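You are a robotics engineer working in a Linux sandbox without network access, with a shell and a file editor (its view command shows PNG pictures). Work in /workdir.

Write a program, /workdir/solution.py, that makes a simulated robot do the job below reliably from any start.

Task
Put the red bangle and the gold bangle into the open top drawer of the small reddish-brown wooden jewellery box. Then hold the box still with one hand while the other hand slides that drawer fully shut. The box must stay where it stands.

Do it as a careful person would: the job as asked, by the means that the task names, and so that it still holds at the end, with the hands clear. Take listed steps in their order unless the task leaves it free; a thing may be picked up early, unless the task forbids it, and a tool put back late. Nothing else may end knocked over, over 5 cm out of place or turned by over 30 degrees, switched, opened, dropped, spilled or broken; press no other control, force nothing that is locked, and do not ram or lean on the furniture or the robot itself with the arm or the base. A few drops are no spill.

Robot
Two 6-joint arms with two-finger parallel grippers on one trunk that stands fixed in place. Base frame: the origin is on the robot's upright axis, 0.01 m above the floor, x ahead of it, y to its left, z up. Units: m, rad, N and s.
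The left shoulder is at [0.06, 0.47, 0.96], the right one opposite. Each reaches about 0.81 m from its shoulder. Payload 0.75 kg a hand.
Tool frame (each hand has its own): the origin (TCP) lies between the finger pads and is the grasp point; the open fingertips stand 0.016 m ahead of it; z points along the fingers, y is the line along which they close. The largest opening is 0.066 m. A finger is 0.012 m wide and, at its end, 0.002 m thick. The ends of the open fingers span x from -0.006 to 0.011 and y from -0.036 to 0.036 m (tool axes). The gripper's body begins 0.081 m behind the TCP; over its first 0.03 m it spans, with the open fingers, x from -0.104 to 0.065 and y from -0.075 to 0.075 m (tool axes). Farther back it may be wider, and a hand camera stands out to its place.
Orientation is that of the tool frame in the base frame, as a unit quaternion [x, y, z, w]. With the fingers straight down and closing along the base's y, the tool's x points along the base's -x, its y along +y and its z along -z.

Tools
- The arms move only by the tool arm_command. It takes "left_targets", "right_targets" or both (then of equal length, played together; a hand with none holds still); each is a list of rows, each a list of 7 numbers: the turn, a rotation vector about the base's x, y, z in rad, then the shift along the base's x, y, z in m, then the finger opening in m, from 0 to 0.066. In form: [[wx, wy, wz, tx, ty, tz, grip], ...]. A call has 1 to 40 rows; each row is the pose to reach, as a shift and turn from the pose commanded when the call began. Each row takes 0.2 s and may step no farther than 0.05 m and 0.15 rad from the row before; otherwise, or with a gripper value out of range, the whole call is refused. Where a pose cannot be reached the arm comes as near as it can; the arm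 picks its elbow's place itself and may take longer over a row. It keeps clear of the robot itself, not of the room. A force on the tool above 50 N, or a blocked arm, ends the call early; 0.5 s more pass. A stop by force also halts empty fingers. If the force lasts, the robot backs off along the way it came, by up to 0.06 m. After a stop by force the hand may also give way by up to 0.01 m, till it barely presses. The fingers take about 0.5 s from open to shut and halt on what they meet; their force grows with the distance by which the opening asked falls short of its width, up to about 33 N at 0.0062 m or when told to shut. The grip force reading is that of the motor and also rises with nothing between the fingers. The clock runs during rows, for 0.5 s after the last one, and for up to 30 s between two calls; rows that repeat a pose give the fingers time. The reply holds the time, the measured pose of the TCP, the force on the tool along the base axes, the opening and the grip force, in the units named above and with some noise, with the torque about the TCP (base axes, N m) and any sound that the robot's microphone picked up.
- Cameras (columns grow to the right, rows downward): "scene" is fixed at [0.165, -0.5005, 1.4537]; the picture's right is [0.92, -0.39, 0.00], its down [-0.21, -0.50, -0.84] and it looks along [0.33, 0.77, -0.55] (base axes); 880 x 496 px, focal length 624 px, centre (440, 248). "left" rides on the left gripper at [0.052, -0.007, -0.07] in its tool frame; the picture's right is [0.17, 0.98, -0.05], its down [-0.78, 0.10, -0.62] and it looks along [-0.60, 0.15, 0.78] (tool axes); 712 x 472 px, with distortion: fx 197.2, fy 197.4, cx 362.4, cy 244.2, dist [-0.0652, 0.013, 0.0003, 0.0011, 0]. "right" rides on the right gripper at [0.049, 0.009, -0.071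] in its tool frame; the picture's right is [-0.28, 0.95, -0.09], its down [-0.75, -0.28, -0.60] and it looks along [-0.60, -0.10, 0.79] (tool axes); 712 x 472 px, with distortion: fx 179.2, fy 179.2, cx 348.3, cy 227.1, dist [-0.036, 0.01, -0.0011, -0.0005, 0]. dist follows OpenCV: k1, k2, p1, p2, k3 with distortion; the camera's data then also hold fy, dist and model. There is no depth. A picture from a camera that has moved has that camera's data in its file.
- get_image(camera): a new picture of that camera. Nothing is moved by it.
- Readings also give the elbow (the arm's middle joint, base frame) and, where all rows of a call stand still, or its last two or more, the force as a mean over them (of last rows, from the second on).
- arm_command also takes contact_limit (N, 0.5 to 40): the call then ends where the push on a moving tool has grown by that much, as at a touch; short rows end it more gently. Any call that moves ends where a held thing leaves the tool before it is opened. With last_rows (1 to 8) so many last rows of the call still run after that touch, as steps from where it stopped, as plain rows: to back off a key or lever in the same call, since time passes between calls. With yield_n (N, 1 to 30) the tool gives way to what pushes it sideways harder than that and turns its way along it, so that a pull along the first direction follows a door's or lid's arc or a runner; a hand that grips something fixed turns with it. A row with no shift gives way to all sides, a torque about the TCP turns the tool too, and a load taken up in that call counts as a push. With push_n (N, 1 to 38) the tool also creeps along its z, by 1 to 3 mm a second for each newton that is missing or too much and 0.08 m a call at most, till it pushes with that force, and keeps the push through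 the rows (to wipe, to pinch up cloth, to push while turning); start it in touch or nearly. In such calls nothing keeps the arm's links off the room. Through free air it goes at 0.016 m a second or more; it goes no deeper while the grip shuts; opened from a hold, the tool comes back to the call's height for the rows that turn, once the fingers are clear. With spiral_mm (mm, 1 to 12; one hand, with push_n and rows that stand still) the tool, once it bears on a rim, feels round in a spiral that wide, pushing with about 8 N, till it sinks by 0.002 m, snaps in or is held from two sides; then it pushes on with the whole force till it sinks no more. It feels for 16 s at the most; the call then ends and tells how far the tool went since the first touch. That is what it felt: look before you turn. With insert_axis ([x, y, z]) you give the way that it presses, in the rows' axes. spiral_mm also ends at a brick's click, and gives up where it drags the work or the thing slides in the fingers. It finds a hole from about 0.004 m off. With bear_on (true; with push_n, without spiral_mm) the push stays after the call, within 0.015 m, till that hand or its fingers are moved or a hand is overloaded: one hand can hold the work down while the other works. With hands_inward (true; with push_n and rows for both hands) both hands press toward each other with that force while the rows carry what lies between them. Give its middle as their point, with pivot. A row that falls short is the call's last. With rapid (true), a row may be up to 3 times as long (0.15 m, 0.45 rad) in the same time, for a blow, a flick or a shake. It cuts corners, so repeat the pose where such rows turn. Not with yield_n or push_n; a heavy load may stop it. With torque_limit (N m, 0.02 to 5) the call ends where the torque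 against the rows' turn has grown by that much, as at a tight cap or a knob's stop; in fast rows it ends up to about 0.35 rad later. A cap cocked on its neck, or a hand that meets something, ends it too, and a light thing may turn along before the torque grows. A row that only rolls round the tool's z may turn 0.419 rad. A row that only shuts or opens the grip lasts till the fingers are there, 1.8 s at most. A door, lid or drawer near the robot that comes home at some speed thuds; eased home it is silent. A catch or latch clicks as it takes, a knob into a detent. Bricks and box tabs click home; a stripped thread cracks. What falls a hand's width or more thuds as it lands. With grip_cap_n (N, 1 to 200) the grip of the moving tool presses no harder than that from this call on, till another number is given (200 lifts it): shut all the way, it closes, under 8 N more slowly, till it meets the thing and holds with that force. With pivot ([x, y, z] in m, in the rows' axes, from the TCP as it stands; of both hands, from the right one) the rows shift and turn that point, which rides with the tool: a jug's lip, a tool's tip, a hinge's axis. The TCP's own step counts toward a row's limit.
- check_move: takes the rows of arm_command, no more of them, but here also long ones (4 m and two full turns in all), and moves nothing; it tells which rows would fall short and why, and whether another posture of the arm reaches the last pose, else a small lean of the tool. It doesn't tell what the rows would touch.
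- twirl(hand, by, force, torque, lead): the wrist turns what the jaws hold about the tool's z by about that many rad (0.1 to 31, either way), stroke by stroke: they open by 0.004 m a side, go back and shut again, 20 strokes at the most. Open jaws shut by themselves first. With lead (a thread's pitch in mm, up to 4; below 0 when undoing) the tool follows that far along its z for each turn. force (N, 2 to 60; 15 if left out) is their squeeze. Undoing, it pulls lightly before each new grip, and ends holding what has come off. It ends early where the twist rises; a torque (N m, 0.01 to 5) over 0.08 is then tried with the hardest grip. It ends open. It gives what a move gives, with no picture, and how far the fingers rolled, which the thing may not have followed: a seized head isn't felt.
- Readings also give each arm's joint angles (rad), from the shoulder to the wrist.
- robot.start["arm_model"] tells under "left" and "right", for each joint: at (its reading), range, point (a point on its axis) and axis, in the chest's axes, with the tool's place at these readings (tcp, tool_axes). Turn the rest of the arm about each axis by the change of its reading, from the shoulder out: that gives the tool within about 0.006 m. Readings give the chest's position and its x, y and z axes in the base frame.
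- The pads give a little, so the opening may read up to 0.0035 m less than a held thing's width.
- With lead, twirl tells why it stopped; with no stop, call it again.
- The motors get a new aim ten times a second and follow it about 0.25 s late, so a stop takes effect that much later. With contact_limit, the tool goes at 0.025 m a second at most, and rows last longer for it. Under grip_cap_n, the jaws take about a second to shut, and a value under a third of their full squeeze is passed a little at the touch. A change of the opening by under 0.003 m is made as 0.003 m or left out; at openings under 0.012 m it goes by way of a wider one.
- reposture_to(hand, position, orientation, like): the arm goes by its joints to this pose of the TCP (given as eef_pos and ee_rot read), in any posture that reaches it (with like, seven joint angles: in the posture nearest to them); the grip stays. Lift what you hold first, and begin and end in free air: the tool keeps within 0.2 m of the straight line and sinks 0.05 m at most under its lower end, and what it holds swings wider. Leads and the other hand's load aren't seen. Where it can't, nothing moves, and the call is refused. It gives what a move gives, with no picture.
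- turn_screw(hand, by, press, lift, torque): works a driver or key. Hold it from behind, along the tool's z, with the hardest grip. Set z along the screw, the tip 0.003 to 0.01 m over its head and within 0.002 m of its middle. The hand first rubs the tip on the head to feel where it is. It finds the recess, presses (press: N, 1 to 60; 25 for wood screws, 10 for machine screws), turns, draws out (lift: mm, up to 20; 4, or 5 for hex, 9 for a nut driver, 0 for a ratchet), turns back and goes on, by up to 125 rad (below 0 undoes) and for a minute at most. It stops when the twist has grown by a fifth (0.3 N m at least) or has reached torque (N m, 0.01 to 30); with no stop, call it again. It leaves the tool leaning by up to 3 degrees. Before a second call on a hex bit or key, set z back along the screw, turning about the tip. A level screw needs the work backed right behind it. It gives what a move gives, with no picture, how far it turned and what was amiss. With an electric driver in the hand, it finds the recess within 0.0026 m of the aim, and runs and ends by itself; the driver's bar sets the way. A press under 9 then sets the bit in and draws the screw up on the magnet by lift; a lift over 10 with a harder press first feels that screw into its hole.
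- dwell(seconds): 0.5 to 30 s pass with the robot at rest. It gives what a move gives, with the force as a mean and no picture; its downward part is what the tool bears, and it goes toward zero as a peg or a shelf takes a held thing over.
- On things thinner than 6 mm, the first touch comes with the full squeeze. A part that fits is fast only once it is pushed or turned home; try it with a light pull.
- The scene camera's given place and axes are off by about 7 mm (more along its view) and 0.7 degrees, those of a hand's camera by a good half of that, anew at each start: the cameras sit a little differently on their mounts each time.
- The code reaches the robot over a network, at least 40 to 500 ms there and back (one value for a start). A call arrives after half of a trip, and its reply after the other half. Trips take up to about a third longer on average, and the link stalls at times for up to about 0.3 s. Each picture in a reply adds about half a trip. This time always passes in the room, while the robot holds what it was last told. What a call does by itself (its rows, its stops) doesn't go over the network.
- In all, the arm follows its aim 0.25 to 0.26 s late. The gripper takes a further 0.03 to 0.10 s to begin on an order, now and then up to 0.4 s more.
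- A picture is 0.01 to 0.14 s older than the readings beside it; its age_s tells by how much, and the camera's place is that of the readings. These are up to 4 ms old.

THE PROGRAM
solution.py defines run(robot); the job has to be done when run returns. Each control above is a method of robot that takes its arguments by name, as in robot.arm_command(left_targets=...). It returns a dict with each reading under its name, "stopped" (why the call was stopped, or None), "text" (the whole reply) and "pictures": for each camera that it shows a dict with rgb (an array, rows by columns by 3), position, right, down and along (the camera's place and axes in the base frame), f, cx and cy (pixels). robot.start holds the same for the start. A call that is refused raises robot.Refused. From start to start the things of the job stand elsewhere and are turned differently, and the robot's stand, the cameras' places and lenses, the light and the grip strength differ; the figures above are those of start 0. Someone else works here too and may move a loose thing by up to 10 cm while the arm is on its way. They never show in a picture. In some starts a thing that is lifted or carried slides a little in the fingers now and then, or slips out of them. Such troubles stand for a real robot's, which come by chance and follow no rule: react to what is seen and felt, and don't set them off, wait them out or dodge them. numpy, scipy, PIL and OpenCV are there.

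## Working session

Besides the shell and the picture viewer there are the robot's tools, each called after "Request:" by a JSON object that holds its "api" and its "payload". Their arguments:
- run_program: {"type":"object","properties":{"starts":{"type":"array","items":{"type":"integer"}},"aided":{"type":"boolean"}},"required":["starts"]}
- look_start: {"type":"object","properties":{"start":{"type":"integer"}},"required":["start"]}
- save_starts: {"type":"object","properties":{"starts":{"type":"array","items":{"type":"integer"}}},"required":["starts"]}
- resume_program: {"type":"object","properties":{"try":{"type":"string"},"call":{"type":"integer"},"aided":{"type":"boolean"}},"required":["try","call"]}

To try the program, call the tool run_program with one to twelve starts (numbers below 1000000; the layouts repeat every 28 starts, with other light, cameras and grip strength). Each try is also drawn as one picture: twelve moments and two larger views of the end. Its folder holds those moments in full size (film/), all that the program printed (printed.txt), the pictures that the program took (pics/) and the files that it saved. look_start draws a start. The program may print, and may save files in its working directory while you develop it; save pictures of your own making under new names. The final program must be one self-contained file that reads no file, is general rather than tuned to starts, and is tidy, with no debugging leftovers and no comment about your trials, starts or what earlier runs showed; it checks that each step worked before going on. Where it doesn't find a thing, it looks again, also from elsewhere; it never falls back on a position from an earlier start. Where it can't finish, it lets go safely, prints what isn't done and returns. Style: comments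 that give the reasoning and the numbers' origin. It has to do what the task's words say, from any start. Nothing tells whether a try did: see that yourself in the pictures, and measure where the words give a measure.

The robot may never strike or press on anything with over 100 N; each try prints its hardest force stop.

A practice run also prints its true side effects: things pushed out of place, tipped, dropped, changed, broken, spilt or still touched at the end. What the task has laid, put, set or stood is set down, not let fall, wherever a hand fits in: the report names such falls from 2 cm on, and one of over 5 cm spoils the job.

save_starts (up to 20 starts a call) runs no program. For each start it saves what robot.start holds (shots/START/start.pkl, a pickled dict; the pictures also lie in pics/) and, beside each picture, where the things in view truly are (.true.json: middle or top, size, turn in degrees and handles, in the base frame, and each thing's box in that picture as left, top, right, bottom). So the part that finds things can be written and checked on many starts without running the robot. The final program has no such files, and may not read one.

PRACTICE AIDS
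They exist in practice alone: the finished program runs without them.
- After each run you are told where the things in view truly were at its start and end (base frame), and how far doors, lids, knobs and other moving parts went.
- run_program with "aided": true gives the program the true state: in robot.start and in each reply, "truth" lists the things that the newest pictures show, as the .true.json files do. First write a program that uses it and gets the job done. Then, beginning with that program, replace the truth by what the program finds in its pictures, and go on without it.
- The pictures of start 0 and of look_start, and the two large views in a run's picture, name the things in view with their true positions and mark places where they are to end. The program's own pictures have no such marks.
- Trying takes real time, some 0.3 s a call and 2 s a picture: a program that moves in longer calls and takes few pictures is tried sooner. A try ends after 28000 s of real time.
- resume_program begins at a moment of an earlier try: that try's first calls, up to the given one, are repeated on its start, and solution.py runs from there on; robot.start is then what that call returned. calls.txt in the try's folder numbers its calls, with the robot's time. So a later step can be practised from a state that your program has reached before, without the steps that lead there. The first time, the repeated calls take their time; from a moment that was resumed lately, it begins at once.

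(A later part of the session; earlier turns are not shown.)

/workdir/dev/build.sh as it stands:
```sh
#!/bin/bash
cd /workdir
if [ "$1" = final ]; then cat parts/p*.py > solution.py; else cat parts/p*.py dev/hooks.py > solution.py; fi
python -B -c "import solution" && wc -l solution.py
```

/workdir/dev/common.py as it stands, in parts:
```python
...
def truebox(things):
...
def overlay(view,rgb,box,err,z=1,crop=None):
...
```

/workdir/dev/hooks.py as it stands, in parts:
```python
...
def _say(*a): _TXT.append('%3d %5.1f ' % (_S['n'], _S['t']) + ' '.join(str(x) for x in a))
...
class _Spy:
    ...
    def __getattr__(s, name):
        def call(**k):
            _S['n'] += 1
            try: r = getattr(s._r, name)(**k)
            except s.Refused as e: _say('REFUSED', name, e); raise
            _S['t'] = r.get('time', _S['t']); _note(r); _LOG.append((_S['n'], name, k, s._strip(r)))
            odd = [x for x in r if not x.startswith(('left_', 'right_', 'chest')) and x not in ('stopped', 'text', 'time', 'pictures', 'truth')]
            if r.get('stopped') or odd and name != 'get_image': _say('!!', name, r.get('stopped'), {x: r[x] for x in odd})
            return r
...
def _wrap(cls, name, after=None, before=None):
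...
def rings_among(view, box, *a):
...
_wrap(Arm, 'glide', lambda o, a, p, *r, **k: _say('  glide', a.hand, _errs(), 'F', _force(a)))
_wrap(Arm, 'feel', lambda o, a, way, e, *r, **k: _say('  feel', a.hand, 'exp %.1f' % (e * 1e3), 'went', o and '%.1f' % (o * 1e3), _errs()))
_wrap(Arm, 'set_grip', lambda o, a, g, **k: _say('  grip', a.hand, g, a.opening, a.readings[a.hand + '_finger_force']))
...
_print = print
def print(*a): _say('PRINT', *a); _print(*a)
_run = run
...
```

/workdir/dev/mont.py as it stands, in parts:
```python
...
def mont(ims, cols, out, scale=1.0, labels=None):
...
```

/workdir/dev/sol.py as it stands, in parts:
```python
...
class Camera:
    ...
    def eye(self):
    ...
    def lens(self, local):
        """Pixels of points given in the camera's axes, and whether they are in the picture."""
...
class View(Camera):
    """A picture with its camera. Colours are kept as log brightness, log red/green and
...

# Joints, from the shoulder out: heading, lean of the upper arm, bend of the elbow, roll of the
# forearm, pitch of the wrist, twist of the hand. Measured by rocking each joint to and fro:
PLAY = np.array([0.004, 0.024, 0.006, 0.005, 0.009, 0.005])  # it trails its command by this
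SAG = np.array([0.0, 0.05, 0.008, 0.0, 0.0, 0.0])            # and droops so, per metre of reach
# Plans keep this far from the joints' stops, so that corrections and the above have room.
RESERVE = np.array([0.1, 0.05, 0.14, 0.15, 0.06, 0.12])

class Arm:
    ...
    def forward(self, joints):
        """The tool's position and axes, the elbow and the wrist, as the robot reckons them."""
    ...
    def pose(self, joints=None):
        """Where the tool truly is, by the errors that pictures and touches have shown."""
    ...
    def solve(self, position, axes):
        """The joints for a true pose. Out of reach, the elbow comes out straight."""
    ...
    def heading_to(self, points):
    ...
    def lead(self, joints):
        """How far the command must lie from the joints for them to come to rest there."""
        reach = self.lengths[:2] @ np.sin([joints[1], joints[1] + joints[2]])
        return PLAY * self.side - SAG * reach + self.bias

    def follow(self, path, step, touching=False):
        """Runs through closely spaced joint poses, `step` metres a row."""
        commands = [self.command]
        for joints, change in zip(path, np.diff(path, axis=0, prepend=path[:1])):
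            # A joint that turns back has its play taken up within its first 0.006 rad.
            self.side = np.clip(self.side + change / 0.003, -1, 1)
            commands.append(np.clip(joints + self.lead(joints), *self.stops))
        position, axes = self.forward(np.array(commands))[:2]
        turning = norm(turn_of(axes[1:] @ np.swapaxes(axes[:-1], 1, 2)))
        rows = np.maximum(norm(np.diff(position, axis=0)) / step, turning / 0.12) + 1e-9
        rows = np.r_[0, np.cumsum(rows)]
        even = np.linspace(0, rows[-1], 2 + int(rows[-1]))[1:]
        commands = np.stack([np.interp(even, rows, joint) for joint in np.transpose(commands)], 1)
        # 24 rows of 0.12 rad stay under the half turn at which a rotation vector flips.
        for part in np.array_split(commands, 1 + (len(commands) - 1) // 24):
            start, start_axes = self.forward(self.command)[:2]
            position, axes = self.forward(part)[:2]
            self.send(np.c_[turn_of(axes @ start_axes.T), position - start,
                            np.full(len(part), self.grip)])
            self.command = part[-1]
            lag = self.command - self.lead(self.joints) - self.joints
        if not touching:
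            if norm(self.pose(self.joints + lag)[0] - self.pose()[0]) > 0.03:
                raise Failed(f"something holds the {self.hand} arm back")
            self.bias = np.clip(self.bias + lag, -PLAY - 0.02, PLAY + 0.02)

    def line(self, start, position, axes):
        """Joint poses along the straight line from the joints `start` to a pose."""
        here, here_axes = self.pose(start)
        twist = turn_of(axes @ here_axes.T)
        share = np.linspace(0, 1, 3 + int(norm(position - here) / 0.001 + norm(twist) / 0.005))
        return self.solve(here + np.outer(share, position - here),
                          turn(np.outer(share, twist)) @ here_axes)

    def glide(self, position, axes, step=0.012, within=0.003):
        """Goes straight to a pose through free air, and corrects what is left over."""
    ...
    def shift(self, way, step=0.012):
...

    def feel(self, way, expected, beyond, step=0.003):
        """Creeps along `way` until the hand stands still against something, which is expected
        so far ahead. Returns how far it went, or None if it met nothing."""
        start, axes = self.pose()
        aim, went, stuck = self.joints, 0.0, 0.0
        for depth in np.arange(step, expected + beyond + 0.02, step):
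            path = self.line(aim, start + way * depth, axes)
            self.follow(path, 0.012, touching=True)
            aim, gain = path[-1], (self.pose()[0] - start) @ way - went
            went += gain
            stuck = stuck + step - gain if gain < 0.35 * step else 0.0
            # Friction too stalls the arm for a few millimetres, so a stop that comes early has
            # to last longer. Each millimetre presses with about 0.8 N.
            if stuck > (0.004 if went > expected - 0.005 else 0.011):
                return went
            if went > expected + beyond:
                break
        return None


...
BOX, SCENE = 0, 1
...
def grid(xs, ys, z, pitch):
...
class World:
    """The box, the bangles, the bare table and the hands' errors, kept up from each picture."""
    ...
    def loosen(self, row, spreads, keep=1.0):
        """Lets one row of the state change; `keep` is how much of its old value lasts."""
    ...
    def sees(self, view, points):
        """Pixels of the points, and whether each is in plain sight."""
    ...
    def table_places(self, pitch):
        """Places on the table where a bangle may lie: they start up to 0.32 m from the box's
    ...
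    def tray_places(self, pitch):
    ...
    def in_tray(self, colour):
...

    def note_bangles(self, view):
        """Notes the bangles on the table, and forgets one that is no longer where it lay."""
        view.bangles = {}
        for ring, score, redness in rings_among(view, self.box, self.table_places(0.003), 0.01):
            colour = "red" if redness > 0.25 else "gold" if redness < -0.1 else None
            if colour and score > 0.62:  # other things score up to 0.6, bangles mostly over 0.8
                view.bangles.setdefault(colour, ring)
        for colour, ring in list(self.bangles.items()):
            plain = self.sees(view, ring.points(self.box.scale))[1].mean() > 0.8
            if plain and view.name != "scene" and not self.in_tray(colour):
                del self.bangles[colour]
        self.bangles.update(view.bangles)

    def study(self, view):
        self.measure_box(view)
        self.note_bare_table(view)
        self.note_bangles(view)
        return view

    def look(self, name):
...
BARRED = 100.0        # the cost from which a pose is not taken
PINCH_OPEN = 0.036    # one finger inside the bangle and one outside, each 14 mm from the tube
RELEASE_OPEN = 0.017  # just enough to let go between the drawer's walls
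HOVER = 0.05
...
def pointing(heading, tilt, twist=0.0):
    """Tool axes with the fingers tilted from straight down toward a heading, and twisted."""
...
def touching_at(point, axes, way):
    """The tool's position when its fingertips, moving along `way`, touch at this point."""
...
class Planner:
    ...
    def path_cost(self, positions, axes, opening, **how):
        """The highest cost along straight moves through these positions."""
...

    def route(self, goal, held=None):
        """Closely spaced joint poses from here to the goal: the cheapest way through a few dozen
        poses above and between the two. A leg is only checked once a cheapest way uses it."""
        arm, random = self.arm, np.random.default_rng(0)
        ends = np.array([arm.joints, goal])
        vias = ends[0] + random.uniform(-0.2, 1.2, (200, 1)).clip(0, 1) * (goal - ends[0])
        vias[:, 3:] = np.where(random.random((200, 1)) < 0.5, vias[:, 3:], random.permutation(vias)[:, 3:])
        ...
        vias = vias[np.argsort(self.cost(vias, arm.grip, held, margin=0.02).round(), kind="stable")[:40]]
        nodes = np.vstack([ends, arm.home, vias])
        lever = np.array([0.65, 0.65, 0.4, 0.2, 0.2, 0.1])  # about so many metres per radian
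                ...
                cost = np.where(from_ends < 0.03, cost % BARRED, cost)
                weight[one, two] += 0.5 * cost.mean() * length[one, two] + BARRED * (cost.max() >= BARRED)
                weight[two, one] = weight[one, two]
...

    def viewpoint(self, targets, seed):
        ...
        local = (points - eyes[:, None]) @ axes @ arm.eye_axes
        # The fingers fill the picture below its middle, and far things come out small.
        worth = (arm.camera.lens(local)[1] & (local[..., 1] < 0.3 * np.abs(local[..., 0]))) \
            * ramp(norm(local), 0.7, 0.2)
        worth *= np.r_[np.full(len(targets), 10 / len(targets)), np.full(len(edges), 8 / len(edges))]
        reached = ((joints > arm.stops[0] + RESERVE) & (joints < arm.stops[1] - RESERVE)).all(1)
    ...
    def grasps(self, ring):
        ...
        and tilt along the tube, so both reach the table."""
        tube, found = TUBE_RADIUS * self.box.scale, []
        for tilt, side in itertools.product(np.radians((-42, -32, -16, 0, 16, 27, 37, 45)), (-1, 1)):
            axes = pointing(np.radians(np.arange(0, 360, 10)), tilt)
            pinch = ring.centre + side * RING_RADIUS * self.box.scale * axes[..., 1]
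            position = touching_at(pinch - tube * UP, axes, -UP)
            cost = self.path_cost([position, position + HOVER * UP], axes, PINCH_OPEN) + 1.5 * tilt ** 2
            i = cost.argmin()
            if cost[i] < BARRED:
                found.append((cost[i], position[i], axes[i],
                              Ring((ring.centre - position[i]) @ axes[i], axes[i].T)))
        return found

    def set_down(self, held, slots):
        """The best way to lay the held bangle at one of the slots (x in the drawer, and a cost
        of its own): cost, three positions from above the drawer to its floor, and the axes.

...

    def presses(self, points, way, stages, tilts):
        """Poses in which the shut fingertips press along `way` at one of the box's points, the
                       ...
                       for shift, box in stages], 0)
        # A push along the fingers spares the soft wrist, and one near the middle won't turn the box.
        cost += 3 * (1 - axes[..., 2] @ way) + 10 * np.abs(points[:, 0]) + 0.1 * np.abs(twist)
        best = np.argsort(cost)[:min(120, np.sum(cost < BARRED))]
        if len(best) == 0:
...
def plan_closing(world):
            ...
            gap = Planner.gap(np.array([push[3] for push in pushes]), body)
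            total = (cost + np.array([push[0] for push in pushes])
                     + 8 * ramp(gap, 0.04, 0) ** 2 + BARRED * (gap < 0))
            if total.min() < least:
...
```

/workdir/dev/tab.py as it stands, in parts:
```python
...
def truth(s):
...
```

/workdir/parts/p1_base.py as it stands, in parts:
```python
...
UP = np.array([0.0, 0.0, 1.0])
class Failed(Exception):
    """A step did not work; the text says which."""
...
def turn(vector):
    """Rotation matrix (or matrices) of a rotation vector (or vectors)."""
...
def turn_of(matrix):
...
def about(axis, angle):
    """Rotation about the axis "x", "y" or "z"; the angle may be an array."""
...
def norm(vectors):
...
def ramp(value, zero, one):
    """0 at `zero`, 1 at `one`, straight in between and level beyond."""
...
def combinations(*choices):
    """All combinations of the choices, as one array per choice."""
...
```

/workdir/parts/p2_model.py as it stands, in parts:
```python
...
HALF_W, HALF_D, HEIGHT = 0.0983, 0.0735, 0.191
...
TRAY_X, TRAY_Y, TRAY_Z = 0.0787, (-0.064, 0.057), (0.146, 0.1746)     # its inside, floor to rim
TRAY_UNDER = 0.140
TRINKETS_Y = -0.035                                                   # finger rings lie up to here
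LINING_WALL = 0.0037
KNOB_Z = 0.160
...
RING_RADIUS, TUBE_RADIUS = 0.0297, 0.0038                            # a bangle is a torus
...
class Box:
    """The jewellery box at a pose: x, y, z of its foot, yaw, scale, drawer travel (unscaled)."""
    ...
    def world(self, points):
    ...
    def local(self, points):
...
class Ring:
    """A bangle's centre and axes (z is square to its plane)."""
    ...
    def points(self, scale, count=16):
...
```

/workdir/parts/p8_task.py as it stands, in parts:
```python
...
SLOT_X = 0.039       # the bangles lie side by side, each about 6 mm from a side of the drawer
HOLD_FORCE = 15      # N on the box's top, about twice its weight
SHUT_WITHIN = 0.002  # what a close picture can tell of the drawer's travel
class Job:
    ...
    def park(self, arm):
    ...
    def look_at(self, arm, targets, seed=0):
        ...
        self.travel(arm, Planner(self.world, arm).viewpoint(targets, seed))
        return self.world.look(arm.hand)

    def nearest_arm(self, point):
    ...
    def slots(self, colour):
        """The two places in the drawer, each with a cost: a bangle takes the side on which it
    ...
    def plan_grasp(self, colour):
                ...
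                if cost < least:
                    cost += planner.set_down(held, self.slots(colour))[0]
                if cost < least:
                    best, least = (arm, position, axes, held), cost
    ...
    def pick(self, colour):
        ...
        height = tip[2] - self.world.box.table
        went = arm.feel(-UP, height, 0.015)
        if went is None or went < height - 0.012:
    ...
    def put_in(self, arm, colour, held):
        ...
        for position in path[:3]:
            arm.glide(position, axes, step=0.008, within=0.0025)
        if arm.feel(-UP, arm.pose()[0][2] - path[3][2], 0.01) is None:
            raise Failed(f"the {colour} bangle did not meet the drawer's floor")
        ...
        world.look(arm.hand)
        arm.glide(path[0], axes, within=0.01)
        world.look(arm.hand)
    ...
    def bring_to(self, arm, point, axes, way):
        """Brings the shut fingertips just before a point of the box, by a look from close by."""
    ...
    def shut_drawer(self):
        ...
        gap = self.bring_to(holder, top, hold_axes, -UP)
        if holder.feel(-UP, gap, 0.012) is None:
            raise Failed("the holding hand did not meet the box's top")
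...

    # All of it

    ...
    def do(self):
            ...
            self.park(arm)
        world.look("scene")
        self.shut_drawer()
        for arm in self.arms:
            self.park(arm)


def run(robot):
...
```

View /workdir/runs/006_start10/film.png

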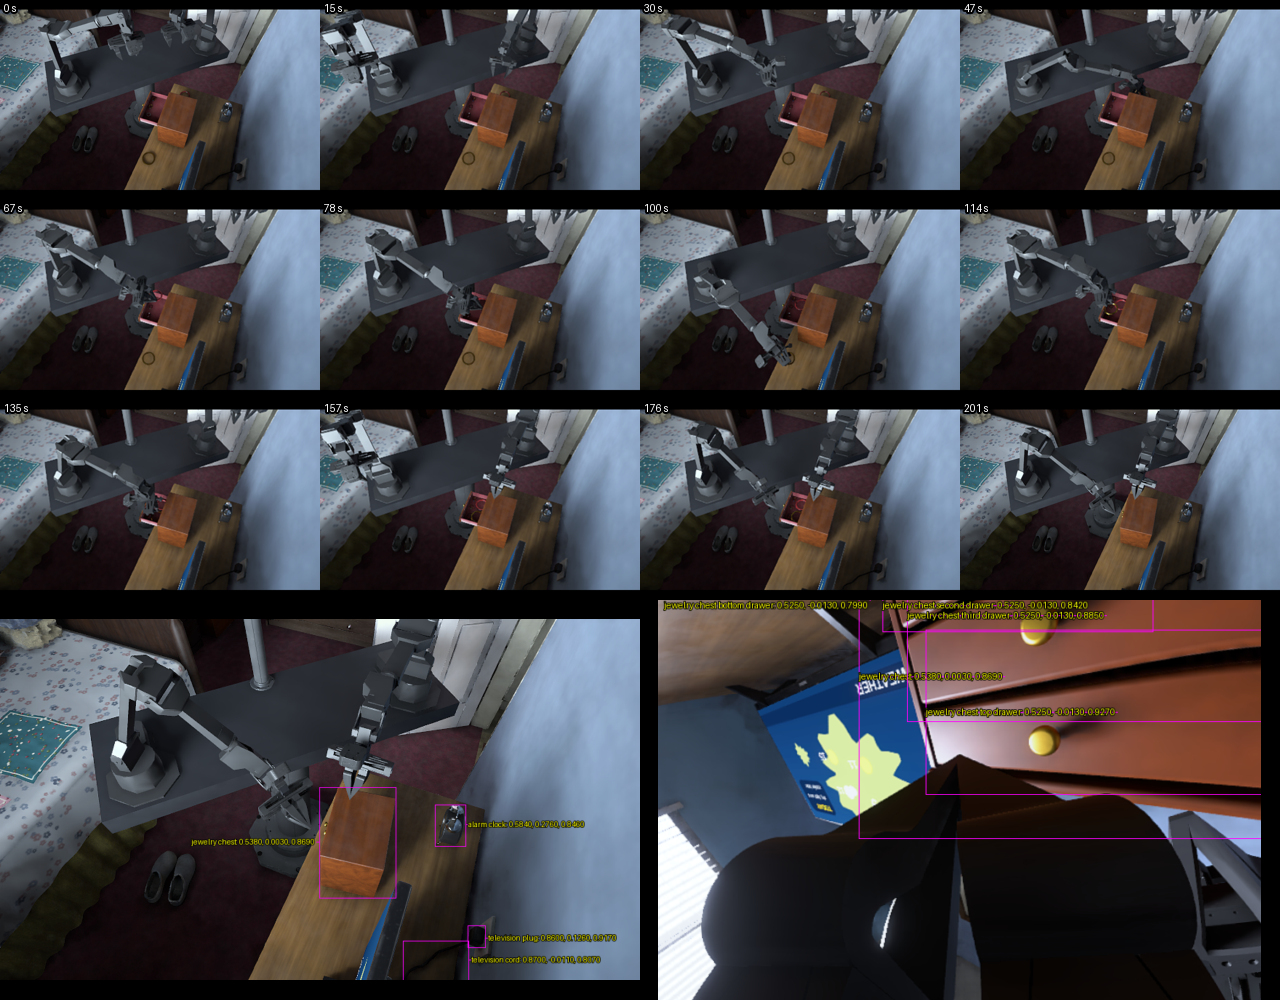

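```bash
cd /workdir && sed -i "s/if not x.startswith(('left_', 'right_', 'chest'))/if not x.startswith(('left_', 'right_', 'chest')) and 'allow a turn' not in x/" dev/hooks.py && cat >> dev/common.py <<'EOF'
class Fake:
    def __init__(s,d): s.start=d
def load(run):
    run=glob.glob('/workdir/runs/'+run)[0]; L=pickle.load(open(run+'/log.pkl','rb'))
    for k,p in L[0][3]['pictures'].items(): p['rgb']=cv2.imread(f'{run}/pics/000_{k}.png')[...,::-1]
    return run,L
def views(run,only=None):
    run,L=load(run); pics={}
    for n,kind,k,r in L:
        if kind=='get_image': pics[n]=r['pictures'][k['camera']]
        if kind=='view' and (only is None or n in only):
            p=dict(pics[n]); f=glob.glob(f'{run}/pics/{n:03d}_*.png')[0]; p['rgb']=cv2.imread(f)[...,::-1]
            v=View(k['name'],p,r['pivot'],r['frame']); v.robot_mask=cv2.imdecode(r['mask'],0); v.error=r['error']; v.rgb=p['rgb']; v.n=n; v.rec=r; v.box=Box(r['state'][0])
            yield v
EOF
cat > dev/show.py <<'EOF'
from common import *
ims=[];lab=[]
ov=os.environ.get('OV','1')=='1'
for a in sys.argv[1:]:
    run,ns=a.split(':')
    for v in views(run,list(map(int,ns.split(',')))):
        im=overlay(v,v.rgb,v.box,v.error) if ov else np.ascontiguousarray(v.rgb[...,::-1])
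        ims.append(cv2.resize(im,None,fx=640/im.shape[1],fy=640/im.shape[1],interpolation=cv2.INTER_AREA)); lab.append(run+':%d'%v.n)
mont(ims,min(3,len(ims)) if len(ims)!=4 else 2,'/workdir/dev/m1.png',1,lab)
EOF
ls runs/006_start10/pics | grep png | tr '\n' ' '; python dev/show.py 006_start10:9,19,33,46,48,86,90,102,118
cat > dev/t_joint.py <<'EOF'
from common import *
rows=[]
for a in sys.argv[1:]:
  for f in sorted(glob.glob('runs/'+a)):
    run,L=load(f[5:]); w=World(Fake(L[0][3]))
    for n,kind,k,r in L:
        if kind=='arm_command': last=r
        if kind=='follow':
            arm=w.arms[k['hand']]; q=r['joints']; p,R=arm.forward(q)[:2]; p2,R2=arm.forward(q+1e-4*np.eye(6))[:2]
            J=np.c_[p2-p,turn_of(R2@R.T)]/1e-4; tau=J@np.r_[last[arm.hand+'_wrist_force'],last[arm.hand+'_torque']]
            rows.append((n,k.get('touching',False),q,r['command']-q,r['side'],tau,arm.lengths[:2]@np.sin([q[1],q[1]+q[2]]),J[:,2],np.hypot(*(p-arm.shoulder)[:2])))
rows=rows[:-2]
D=np.array([r[3] for r in rows]); T=np.array([r[5] for r in rows]); S=np.array([r[4] for r in rows]); re=np.array([r[6] for r in rows]); free=~np.array([r[1] for r in rows]); Jz=np.array([r[7] for r in rows])
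for j in range(6):
    A=np.c_[T[:,j],Jz[:,j],np.ones(len(D))]; c=np.linalg.lstsq(A,D[:,j],rcond=None)[0]; print(j,'compl',c*1e3,'res',(A@c-D[:,j]).std()*1e3,end=' | ')
    m=free&(abs(S[:,j])>.99); A=np.c_[S[:,j],S[:,j]*re,re,np.ones(len(D))][m]; c=np.linalg.lstsq(A,D[m,j],rcond=None)[0]; print('play',c*1e3,'res %.1f'%((A@c-D[m,j]).std()*1e3))
EOF
python dev/t_joint.py 006_start10
python - <<'EOF'
import sys; sys.path.insert(0,'dev')
from common import *
for s in range(40):
    b=Box(truebox(truth(s))); P=set()
    for c in ('scene','left','right'):
        for t in json.load(open(f'shots/{s}/pics/000_{c}.true.json'))['things']:
            if t['name']=='finger ring': P.add((*((b.local(np.array(t['centre']))-b.pull)[:2]*1e3).round().astype(int).tolist(),*t['size']))
    if P: print(s,sorted(P))
EOF
```

```text
000_left.png 000_right.png 000_scene.png 006_scene.png 009_left.png 011_left.png 015_right.png 018_right.png 022_right.png 025_right.png 037_right.png 043_right.png 059_right.png 061_right.png 064_right.png 066_right.png 078_right.png 080_right.png 102_right.png 104_right.png 107_right.png 109_scene.png 112_left.png 126_right.png 144_right.png 0 compl [-5.006e-01  8.107e+11 -7.641e-01] res 3.221257576061495 | play [  9.243 -15.025  -5.034   1.688] res 2.4
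1 compl [ -3.732   3.487 -14.621] res 13.505631091983403 | play [  7.172  31.358 -58.199   2.245] res 2.5
2 compl [-1.919  9.451 -4.488] res 5.606644208486249 | play [  8.065  -0.312 -10.343  -3.785] res 4.1
3 compl [-2.548 16.934  0.401] res 5.289072701937271 | play [ 7.218 -6.787 13.394 -4.662] res 4.2
4 compl [-0.303 -8.964 -2.371] res 5.5850027825529445 | play [ 3.789 -0.374  5.241 -1.922] res 4.5
5 compl [ 5.492e+00 -2.374e+12 -8.812e-01] res 5.211547687601213 | play [  9.377 -13.038  -2.47    1.533] res 4.6
2 [(-56, -45, 0.025, 0.022, 0.006), (-10, -44, 0.025, 0.022, 0.006), (38, -39, 0.025, 0.022, 0.006)]
3 [(-56, -44, 0.026, 0.022, 0.006), (-9, -43, 0.026, 0.022, 0.006), (38, -38, 0.026, 0.022, 0.006)]
5 [(38, -38, 0.028, 0.024, 0.006)]
6 [(-56, -44, 0.026, 0.022, 0.006), (-9, -44, 0.026, 0.022, 0.006), (39, -38, 0.026, 0.022, 0.006)]
7 [(-56, -44, 0.025, 0.022, 0.006), (-9, -43, 0.025, 0.022, 0.006), (40, -38, 0.025, 0.022, 0.006)]
8 [(-55, -45, 0.026, 0.022, 0.006), (-9, -44, 0.026, 0.022, 0.006)]
9 [(39, -37, 0.026, 0.022, 0.006)]
10 [(-55, -45, 0.026, 0.022, 0.006), (-8, -44, 0.026, 0.022, 0.006), (39, -38, 0.026, 0.022, 0.006)]
11 [(-55, -44, 0.026, 0.022, 0.006), (-9, -44, 0.026, 0.022, 0.006), (39, -38, 0.026, 0.022, 0.006)]
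12 [(-8, -44, 0.029, 0.024, 0.006), (40, -38, 0.029, 0.024, 0.006)]
15 [(-55, -44, 0.026, 0.022, 0.006), (-8, -43, 0.026, 0.022, 0.006), (40, -37, 0.026, 0.022, 0.006)]
16 [(-55, -45, 0.028, 0.024, 0.006), (-9, -44, 0.028, 0.024, 0.006), (39, -38, 0.028, 0.024, 0.006)]
17 [(-56, -45, 0.029, 0.025, 0.006), (-10, -43, 0.029, 0.025, 0.006)]
18 [(-8, -43, 0.028, 0.024, 0.006), (39, -38, 0.028, 0.024, 0.006)]
19 [(39, -38, 0.025, 0.021, 0.006)]
21 [(-55, -45, 0.029, 0.025, 0.006), (-9, -44, 0.029, 0.025, 0.006), (40, -38, 0.029, 0.025, 0.006)]
24 [(-55, -45, 0.028, 0.024, 0.006), (-8, -43, 0.028, 0.024, 0.006)]
25 [(-8, -44, 0.028, 0.024, 0.006), (39, -38, 0.028, 0.024, 0.006)]
26 [(-56, -44, 0.025, 0.021, 0.006), (-9, -44, 0.025, 0.021, 0.006), (38, -38, 0.025, 0.021, 0.006)]
28 [(-55, -45, 0.026, 0.022, 0.006), (-8, -44, 0.026, 0.022, 0.006), (39, -38, 0.026, 0.022, 0.006)]
30 [(-56, -45, 0.025, 0.022, 0.006), (-10, -44, 0.025, 0.022, 0.006), (38, -39, 0.025, 0.022, 0.006)]
31 [(-57, -43, 0.026, 0.022, 0.006), (-9, -43, 0.026, 0.022, 0.006), (38, -38, 0.026, 0.022, 0.006)]
33 [(38, -38, 0.028, 0.024, 0.006)]
34 [(-56, -44, 0.026, 0.022, 0.006), (-9, -44, 0.026, 0.022, 0.006), (39, -38, 0.026, 0.022, 0.006)]
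35 [(-56, -44, 0.025, 0.022, 0.006), (-9, -43, 0.025, 0.022, 0.006), (40, -38, 0.025, 0.022, 0.006)]
36 [(-55, -45, 0.026, 0.022, 0.006), (-9, -44, 0.026, 0.022, 0.006), (39, -38, 0.026, 0.022, 0.006)]
37 [(-56, -45, 0.026, 0.022, 0.006), (-9, -43, 0.026, 0.022, 0.006), (39, -37, 0.026, 0.022, 0.006)]
38 [(-55, -45, 0.026, 0.022, 0.006), (-8, -44, 0.026, 0.022, 0.006), (39, -38, 0.026, 0.022, 0.006)]
39 [(-56, -44, 0.026, 0.022, 0.006), (-9, -44, 0.026, 0.022, 0.006), (39, -39, 0.026, 0.022, 0.006)]Traceback (most recent call last):
  File "/workdir/dev/show.py", line 6, in <module>
    for v in views(run,list(map(int,ns.split(',')))):
             ~~~~~^^^^^^^^^^^^^^^^^^^^^^^^^^^^^^^^^^
  File "/workdir/dev/common.py", line 46, in views
    p=dict(pics[n]); f=glob.glob(f'{run}/pics/{n:03d}_*.png')[0]; p['rgb']=cv2.imread(f)[...,::-1]
                       ~~~~~~~~~~~~~~~~~~~~~~~~~~~~~~~~~~~~~~^^^
IndexError: list index out of range
```

View /workdir/dev/m1.png

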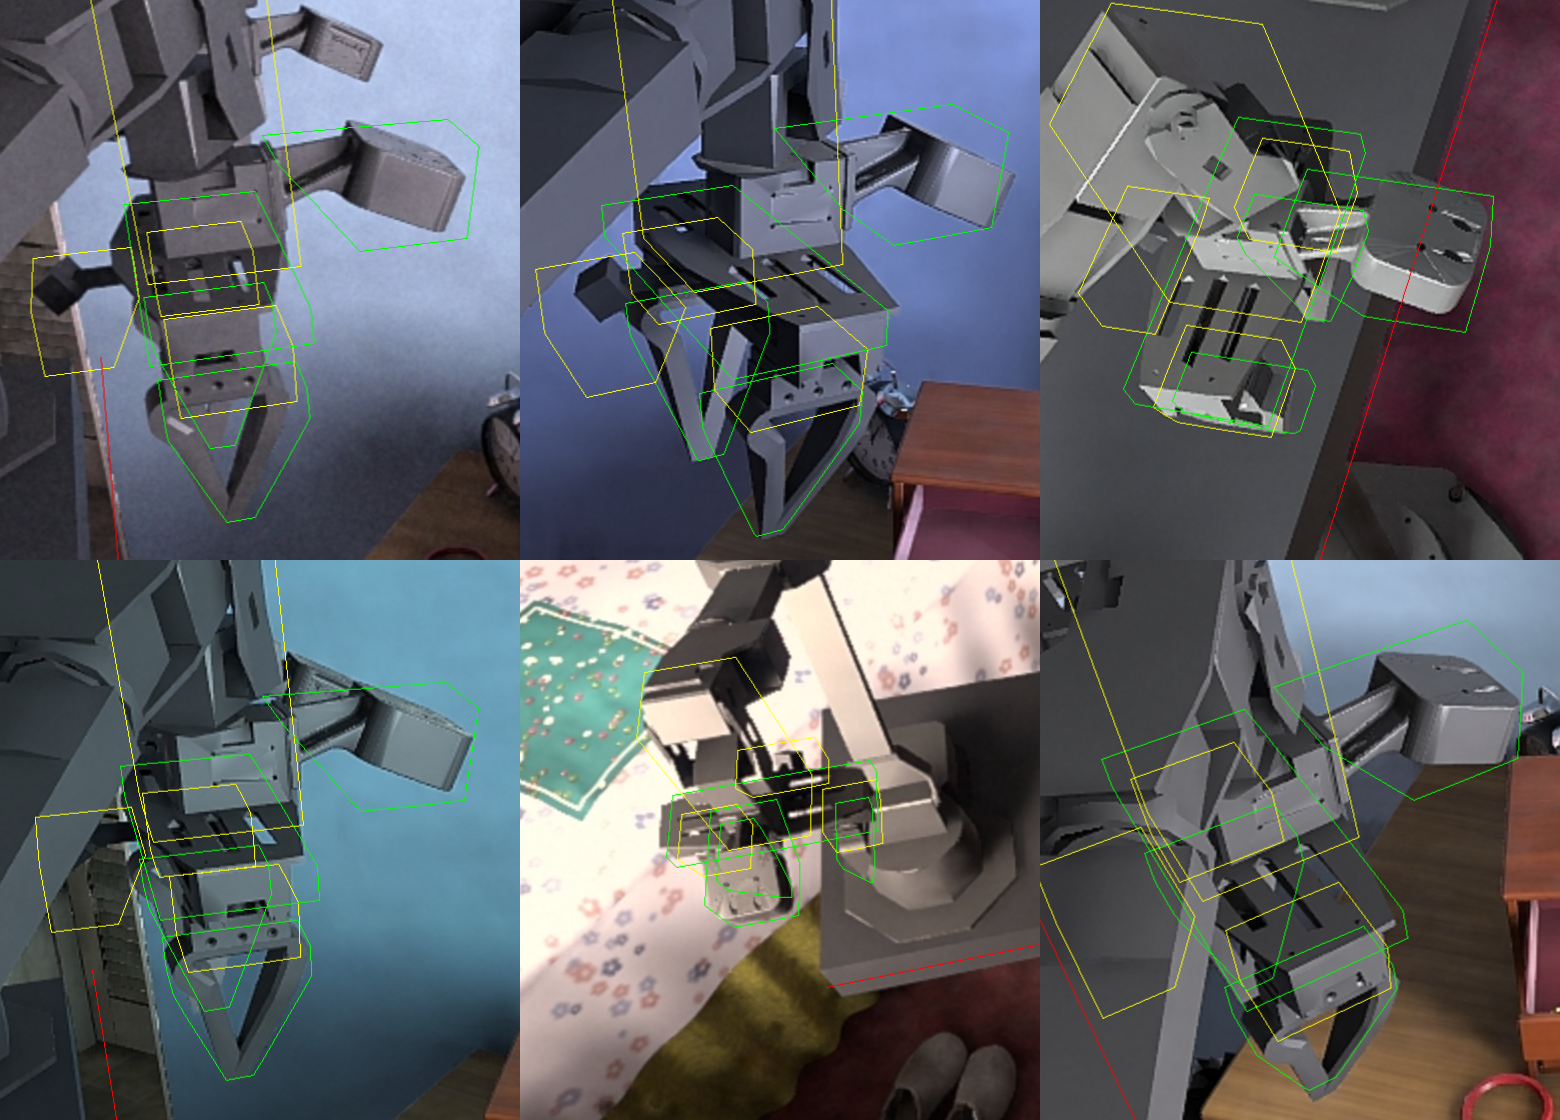

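```bash
cd /workdir && python - <<'EOF'
s=open('dev/common.py').read()
s=s.replace("f=glob.glob(f'{run}/pics/{n:03d}_*.png')[0]","f=sorted(glob.glob(f'{run}/pics/*.png'),key=lambda x:int(os.path.basename(x).split('_')[0]))[2+len(pics)]")
open('dev/common.py','w').write(s)
EOF
python dev/show.py 006_start10:9,19,33,46,48,86,90,102,118
```

```text
(no output)
```

View /workdir/dev/m1.png

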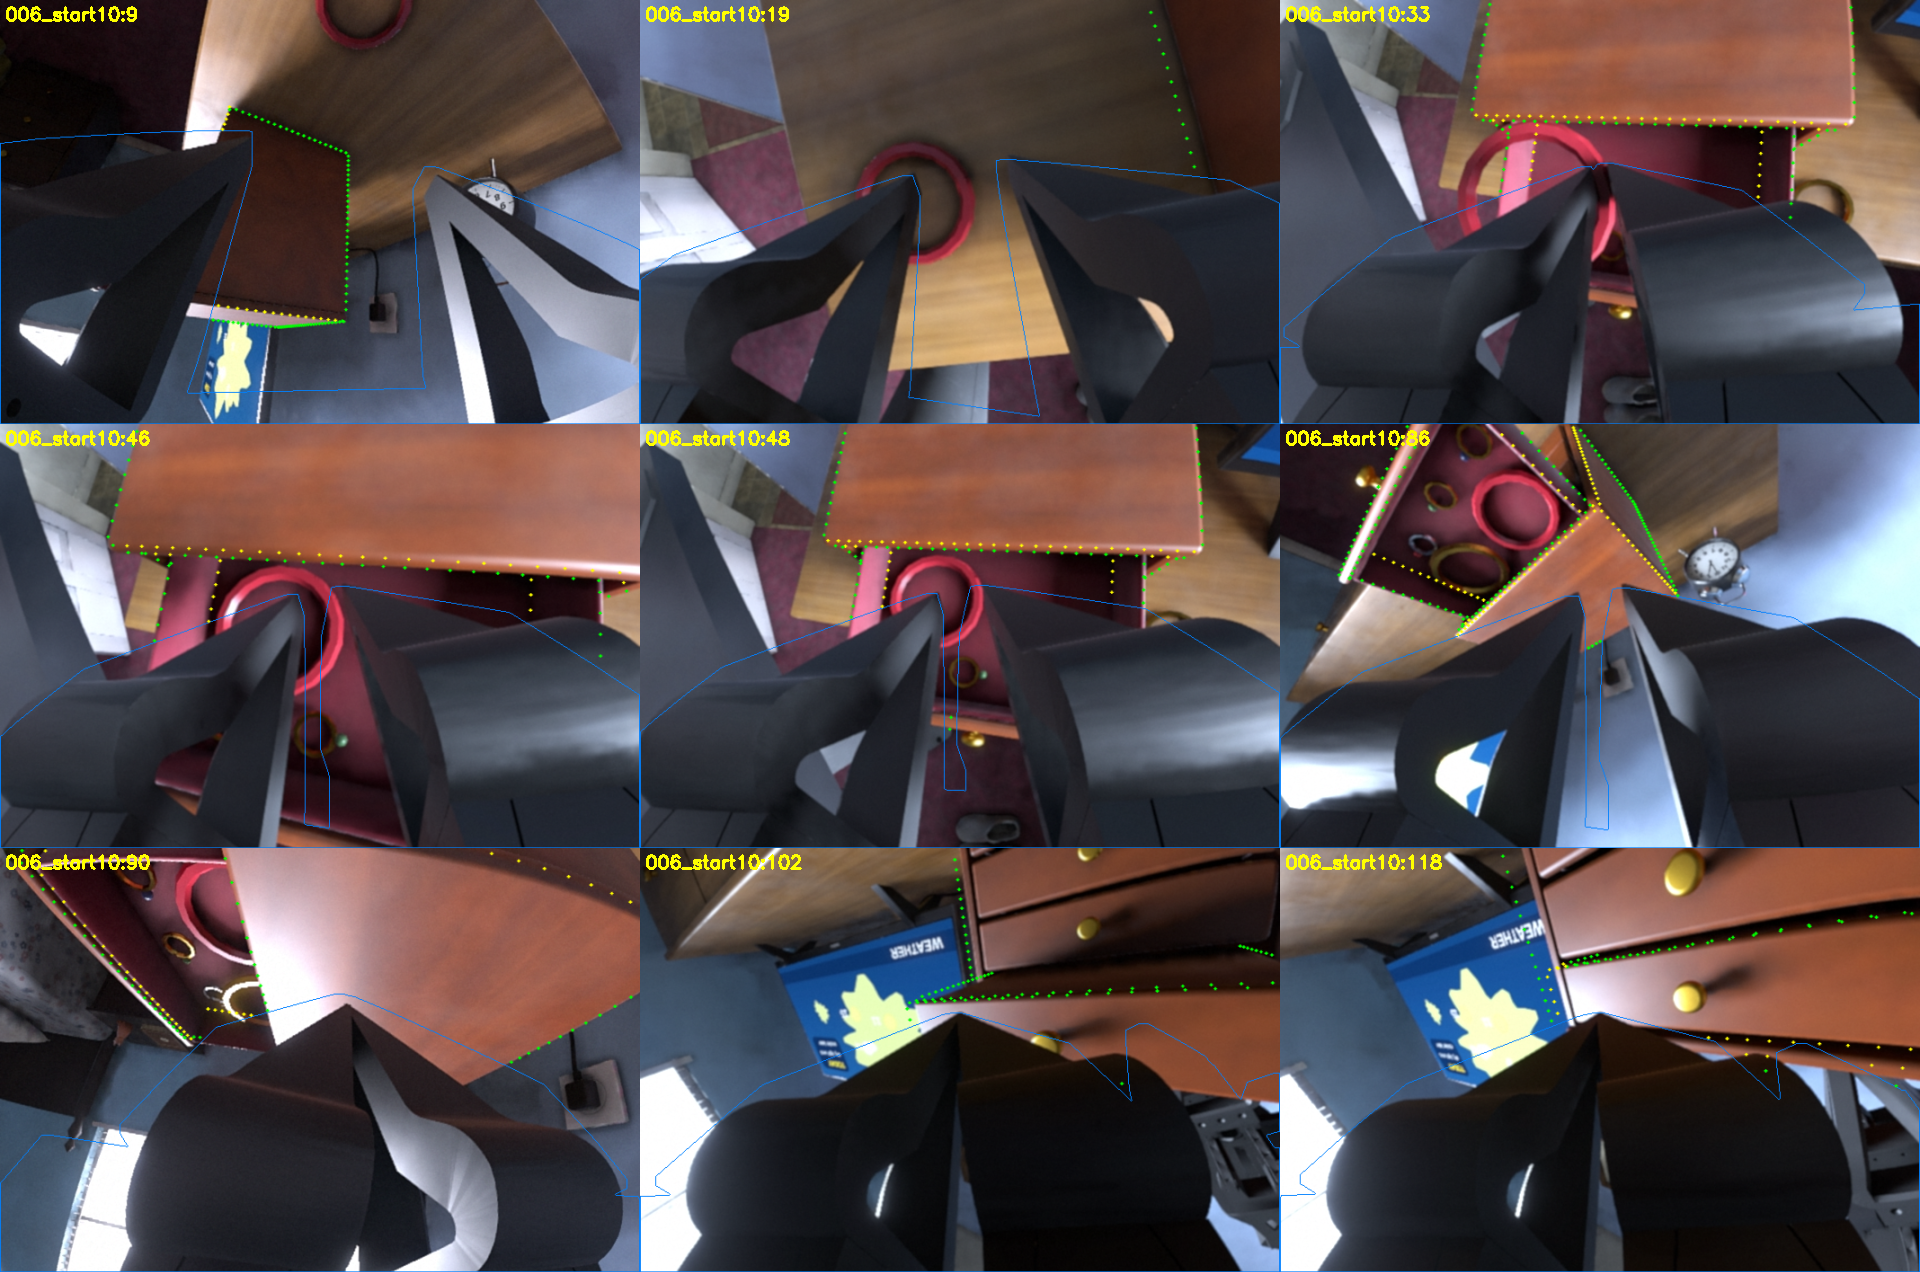

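```bash
cd /workdir && cat > dev/ed.py <<'EOF'
import glob
def sub(part,old,new,count=1):
    f=glob.glob(f'/workdir/parts/p{part}*.py')[0] if isinstance(part,int) else part
    s=open(f).read(); assert s.count(old)>=1,('missing',old[:60]); assert count==0 or s.count(old)==count,('many',old[:60]); open(f,'w').write(s.replace(old,new))
def span(part,a,b,new):
    f=glob.glob(f'/workdir/parts/p{part}*.py')[0] if isinstance(part,int) else part
    s=open(f).read(); i=s.index(a); j=len(s) if b is None else s.index(b,i+1); open(f,'w').write(s[:i]+new+s[j:])
EOF
python - <<'EOF'
import sys; sys.path.insert(0,'dev')
from ed import *
sub(2,'TRINKETS_Y = -0.035','TRINKETS_Y = -0.027')
span(5,'# Joints, from','# Plans keep','''# Joints, from the shoulder out: heading, lean of the upper arm, bend of the elbow, roll of the
# forearm, pitch of the wrist, twist of the hand. Each trails its command by its play and droops
# by its sag. Both were fitted to commands and readings: rad, and rad per metre of reach.
PLAY = np.array([(0.004, 0.006, 0.006, 0.004, 0.005, 0.004), (0, 0.03, 0, 0, 0, 0)])
SAG = np.array([(0, -0.002, 0.004, 0, 0, 0), (0, 0.058, 0.01, 0, 0, 0)])
''')
sub(5,'return PLAY * self.side - SAG * reach + self.bias','return (1, abs(reach)) @ PLAY * self.side - (1, reach) @ SAG + self.bias')
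span(5,'            self.command = part[-1]\n','    def line','''            self.command = part[-1]
        if not touching:
            lag = self.command - self.lead(self.joints) - self.joints
            if norm(self.pose(self.joints + lag)[0] - self.pose()[0]) > 0.03:
                raise Failed(f"something holds the {self.hand} arm back")
            self.bias = np.clip(self.bias + 0.6 * lag, -0.03, 0.03)

''')
span(5,'    def feel',None,'''    def creep(self, way, depths):
        """Commands the hand to these depths along `way`, one by one. After each it yields how far
        the hand has truly gone, how long it has been stuck (m), and the force read against it."""
        start, axes = self.pose()
        aim, went, stuck = self.joints, 0.0, 0.0
        for depth, step in zip(depths, np.diff(depths, prepend=0)):
            path = self.line(aim, start + way * depth, axes)
            self.follow(path, 0.006, touching=True)
            aim, gain = path[-1], (self.pose()[0] - start) @ way - went
            went += gain
            stuck = max(stuck + 0.75 * step - gain, 0)  # in free air this drains away again
            yield went, stuck, -way @ self.readings[self.hand + "_wrist_force"]

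    def touch_down(self, gap, beyond, firmness=0.003, force=-np.inf):
        """Sinks until the hand rests on what is expected `gap` below, and reads at least `force`.
        Returns how far it sank, or None if it met nothing."""
        for went, stuck, push in self.creep(-UP, np.arange(0.003, gap + beyond + 0.04, 0.003)):
            # Friction too stalls the arm for a moment, so a stop that comes early has to last
            # longer. Each millimetre of it presses with about 1 N.
            if stuck > firmness + 0.004 * (went < gap - 0.006) and (push > force or stuck > 0.022):
                return went
            if went > gap + beyond:
                break
        return None


''')
# planner
span(7,'    def route','        nodes = np.vstack','''    def vias(self, ends, held, count=200):
        """Free poses above the way between two ends: some straight above it, some drawn back."""
        arm, random = self.arm, np.random.default_rng(0)

        def between(one, two):
            return one + random.uniform(-0.2, 1.2, (count, 1)).clip(0, 1) * (two - one)

        position = between(*arm.pose(ends)[0]) + random.uniform(0, 0.2, (count, 1)) * UP
        heading = about("z", arm.heading_to(position))
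        outward = turn(heading[..., 1] * random.uniform(-0.5, 0.1, (count, 1)))
        above = arm.solve(position, outward @ arm.pose(between(*ends))[1])
        drawn_back = np.c_[between(*ends)[:, :3], between(*ends)[:, 3:]]
        raised, folded = random.uniform(0, 0.7, (2, count))
        drawn_back[:, [1, 2, 4]] += np.c_[-raised - folded / 2, folded,
                                          (raised - folded / 2) * random.random(count)]
        return np.vstack([
            poses[np.argsort(self.cost(poses, arm.grip, held, margin=0.02) // 3, kind="stable")[:30]]
            for poses in (above, drawn_back)])

    def route(self, goal, held=None):
        """Closely spaced joint poses along the cheapest way from here to the goal, through any
        of the vias. A leg is only checked once a cheapest way uses it."""
        arm = self.arm
        ends = np.array([arm.joints, goal])
        beeline = np.linspace(*arm.pose(ends)[0][:, :2], 30)
        vias = self.vias(ends, held)
''')
sub(7,'''                weight[one, two] += 0.5''','''                if held:  # should it slip, it is to land on the dresser and not on the floor
                    stray = norm(arm.pose(poses)[0][:, None, :2] - beeline).min(1)
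                    cost += np.clip(150 * (stray - 0.015), 0, 20)
                weight[one, two] += 0.5''')
span(7,'        # The fingers fill','        worth *= np.r_','''        # The fingers fill the picture below its middle, far things come out small, and what is
        # planned at the picture's border may fall outside it.
        pixels, inside = arm.camera.lens(local)
        border = np.minimum(pixels, arm.camera.size - pixels).min(-1)
        worth = inside * (local[..., 1] < 0) * ramp(norm(local), 0.7, 0.2) * ramp(border, 0, 50)
''')
span(7,'    def set_down','    def presses','''    def set_down(self, held, slots, start):
        """The best way, from the joints `start`, to lay the held bangle at one of the slots (x in
        the drawer, and a cost of its own): cost, four positions from above the drawer down to
        its floor, and the tool's axes.

        The bangle comes in over the middle of the opening and moves back as it sinks, so that
        it lands behind the finger rings. It may be tipped a little for more reach.
        """
        arm, box = self.arm, self.box
        slot, behind, tip, spin = combinations(
            range(len(slots)), (0.005, -0.002), np.radians((0, 8, 16, 24)),
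            np.radians(np.arange(0, 360, 10)))
        x, cost = np.array(slots)[slot.astype(int)].T
        middle = (TRAY_Y[0] - box.travel - HALF_D) / 2
        back = TRINKETS_Y - box.travel + RING_RADIUS + TUBE_RADIUS + behind
        floor = TRAY_Z[0] + TUBE_RADIUS + RING_RADIUS * np.sin(tip)
        centres = [box.world(np.stack(np.broadcast_arrays(x, y, z), 1)) for y, z in (
            (middle - 0.003, floor + 0.06), (middle + 0.003, TRAY_Z[1]),
            (back, floor + 0.010), (back, floor))]
        axes = about("z", arm.heading_to(centres[-1])) @ about("y", -tip) @ about("z", spin) @ held.axes.T
        positions = [centre - axes @ held.centre for centre in centres]
        cost += self.path_cost(positions[2::-1], axes, RELEASE_OPEN, held=held)
        cost += 25 * tip ** 2 + 1.5 * (behind < 0) + 0.5 * norm(arm.solve(positions[0], axes) - start)
        i = cost.argmin()
        return cost[i], [position[i] for position in positions], axes[i]

''')
span(7,'        tube, found =','    def set_down','''        tube, found = TUBE_RADIUS * self.box.scale, []
        for tilt, side in itertools.product(np.radians((-42, -32, -16, 0, 16, 27, 37, 45)), (-1, 1)):
            axes = pointing(np.radians(np.arange(0, 360, 10)), tilt)
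            pinch = ring.centre + side * RING_RADIUS * self.box.scale * axes[..., 1]
            position = touching_at(pinch - tube * UP, axes, -UP)
            cost = self.path_cost([position, position + HOVER * UP], axes, PINCH_OPEN) + 1.5 * tilt ** 2
            # The hand cannot twist through its stop, so keep the best on either side of it.
            twist = self.arm.solve(position, axes)[:, 5]
            for i in {np.argmin(cost + BARRED * (sign * twist < 0)) for sign in (-1, 1)}:
                if cost[i] < BARRED:
                    found.append((cost[i], position[i], axes[i],
                                  Ring((ring.centre - position[i]) @ axes[i], axes[i].T)))
        return found

''')
sub(7,'''            total = (cost + np.array([push[0] for push in pushes])
''','''            # A push in line with the hold cannot turn the box about it.
            total = (cost + np.array([push[0] + 20 * abs(push[1][0] - point[0]) for push in pushes])
''')
sub(7,'''        # A push along the fingers spares the soft wrist, and one near the middle won't turn the box.
        cost += 3 * (1 - axes[..., 2] @ way) + 10 * np.abs(points[:, 0]) + 0.1 * np.abs(twist)
''','''        # Best is a press roughly along the fingers, near the box's middle, with the wrist not wrung.
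        cost += (3 * ramp(axes[..., 2] @ way, 0.8, 0) + 10 * np.abs(points[:, 0])
                 + 0.3 * norm(self.arm.solve(position, axes)[:, [3, 5]]))
''')
# world: bangles in the tray
span(6,'    def note_bangles','    def study','''    def note_bangles(self, view):
        """Notes the bangles in a picture, and forgets one that is no longer where it lay."""
        view.bangles = {}
        found = (rings_among(view, self.box, self.table_places(0.003), 0.01)
                 + rings_among(view, self.box, self.tray_places(0.003), 0.08))
        for ring, score, redness in sorted(found, key=lambda each: -each[1]):
            colour = "red" if redness > 0.1 else "gold" if redness < -0.1 else None
            if colour and score > 0.62:  # other things score up to 0.6, bangles mostly over 0.8
                view.bangles.setdefault(colour, ring)
        for colour, ring in list(self.bangles.items()):
            plain = self.sees(view, ring.points(self.box.scale))[1].mean() > 0.8
            if plain and view.name != "scene" and not self.in_tray(colour):
                del self.bangles[colour]
        self.bangles.update(view.bangles)

''')
sub(8,'planner.set_down(held, self.slots(colour))[0]','planner.set_down(held, self.slots(colour), arm.solve(position, axes))[0]')
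sub(8,'.set_down(held, self.slots(colour))\n','.set_down(held, self.slots(colour), arm.joints)\n')
sub(8,'arm.feel(-UP, height, 0.015)','arm.touch_down(height, 0.015)')
sub(8,'''        if arm.feel(-UP, arm.pose()[0][2] - path[3][2], 0.01) is None:''','''        if arm.touch_down(arm.pose()[0][2] - path[3][2], 0.01, firmness=0.0015) is None:''')
sub(8,'arm.glide(position, axes, step=0.008, within=0.0025)','arm.glide(position, axes, step=0.008)')
sub(8,'''        world.look(arm.hand)
        arm.glide(path[0]''','''        arm.glide(path[0]''')
sub(8,"HOLD_FORCE = 15      # N on the box's top, about twice its weight","HOLD_FORCE = 24      # N read while pressing on the box's top; about 5 of them are friction")
span(8,'        if holder.feel','    # All of it','''        if holder.touch_down(gap, 0.015, force=HOLD_FORCE) is None:
            raise Failed("the holding hand did not meet the box's top")
        way = world.box.axes[:, 1]
        stroke = self.bring_to(pusher, front, push_axes, way) + world.box.travel * world.box.scale
        depths = np.r_[np.linspace(0, stroke - 0.009, 6)[1:], stroke + np.arange(-0.0075, 0.02, 0.0015)]
        pushes = []
        for went, stuck, push in pusher.creep(way, depths):
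            pushes.append(push)
            print("push %.1f %.1f %.1f" % ((went - stroke) * 1e3, stuck * 1e3, push))
            firm = stuck > 0.003 or push > np.median(pushes[-7:]) + 7
            if went > stroke + 0.005 or firm and went > stroke - 0.006:
                break
        pusher.shift(-0.03 * way)
        holder.shift(0.04 * UP)
        self.park(holder)
        world.state[BOX, 5] = 0
        world.loosen(BOX, (0.002, 0.002, 0, 0.02, 0, 0.005))
        world.box = Box(world.state[BOX])
        self.look_at(pusher, world.box.world(grid((-0.1, 0.1), (-0.08, -0.06), KNOB_Z, 0.01)))
        self.drawer_shut = world.box.travel < SHUT_WITHIN

''')
sub(8,'''        world.look("scene")
        self.shut_drawer()
        for arm in self.arms:
            self.park(arm)
''','''        world.look("scene")
        self.shut_drawer()
        for arm in self.arms:
            self.park(arm)
        world.look("scene")
''')
h='/workdir/dev/hooks.py'
sub(h,"_wrap(Arm, 'feel', lambda o, a, way, e,","_wrap(Arm, 'touch_down', lambda o, a, e,")
sub(h,"def print(*a): _say('PRINT', *a); _print(*a)","def print(*a): _say('PRINT', *a)")
EOF
dev/build.sh
```

```text
1614 solution.py
```

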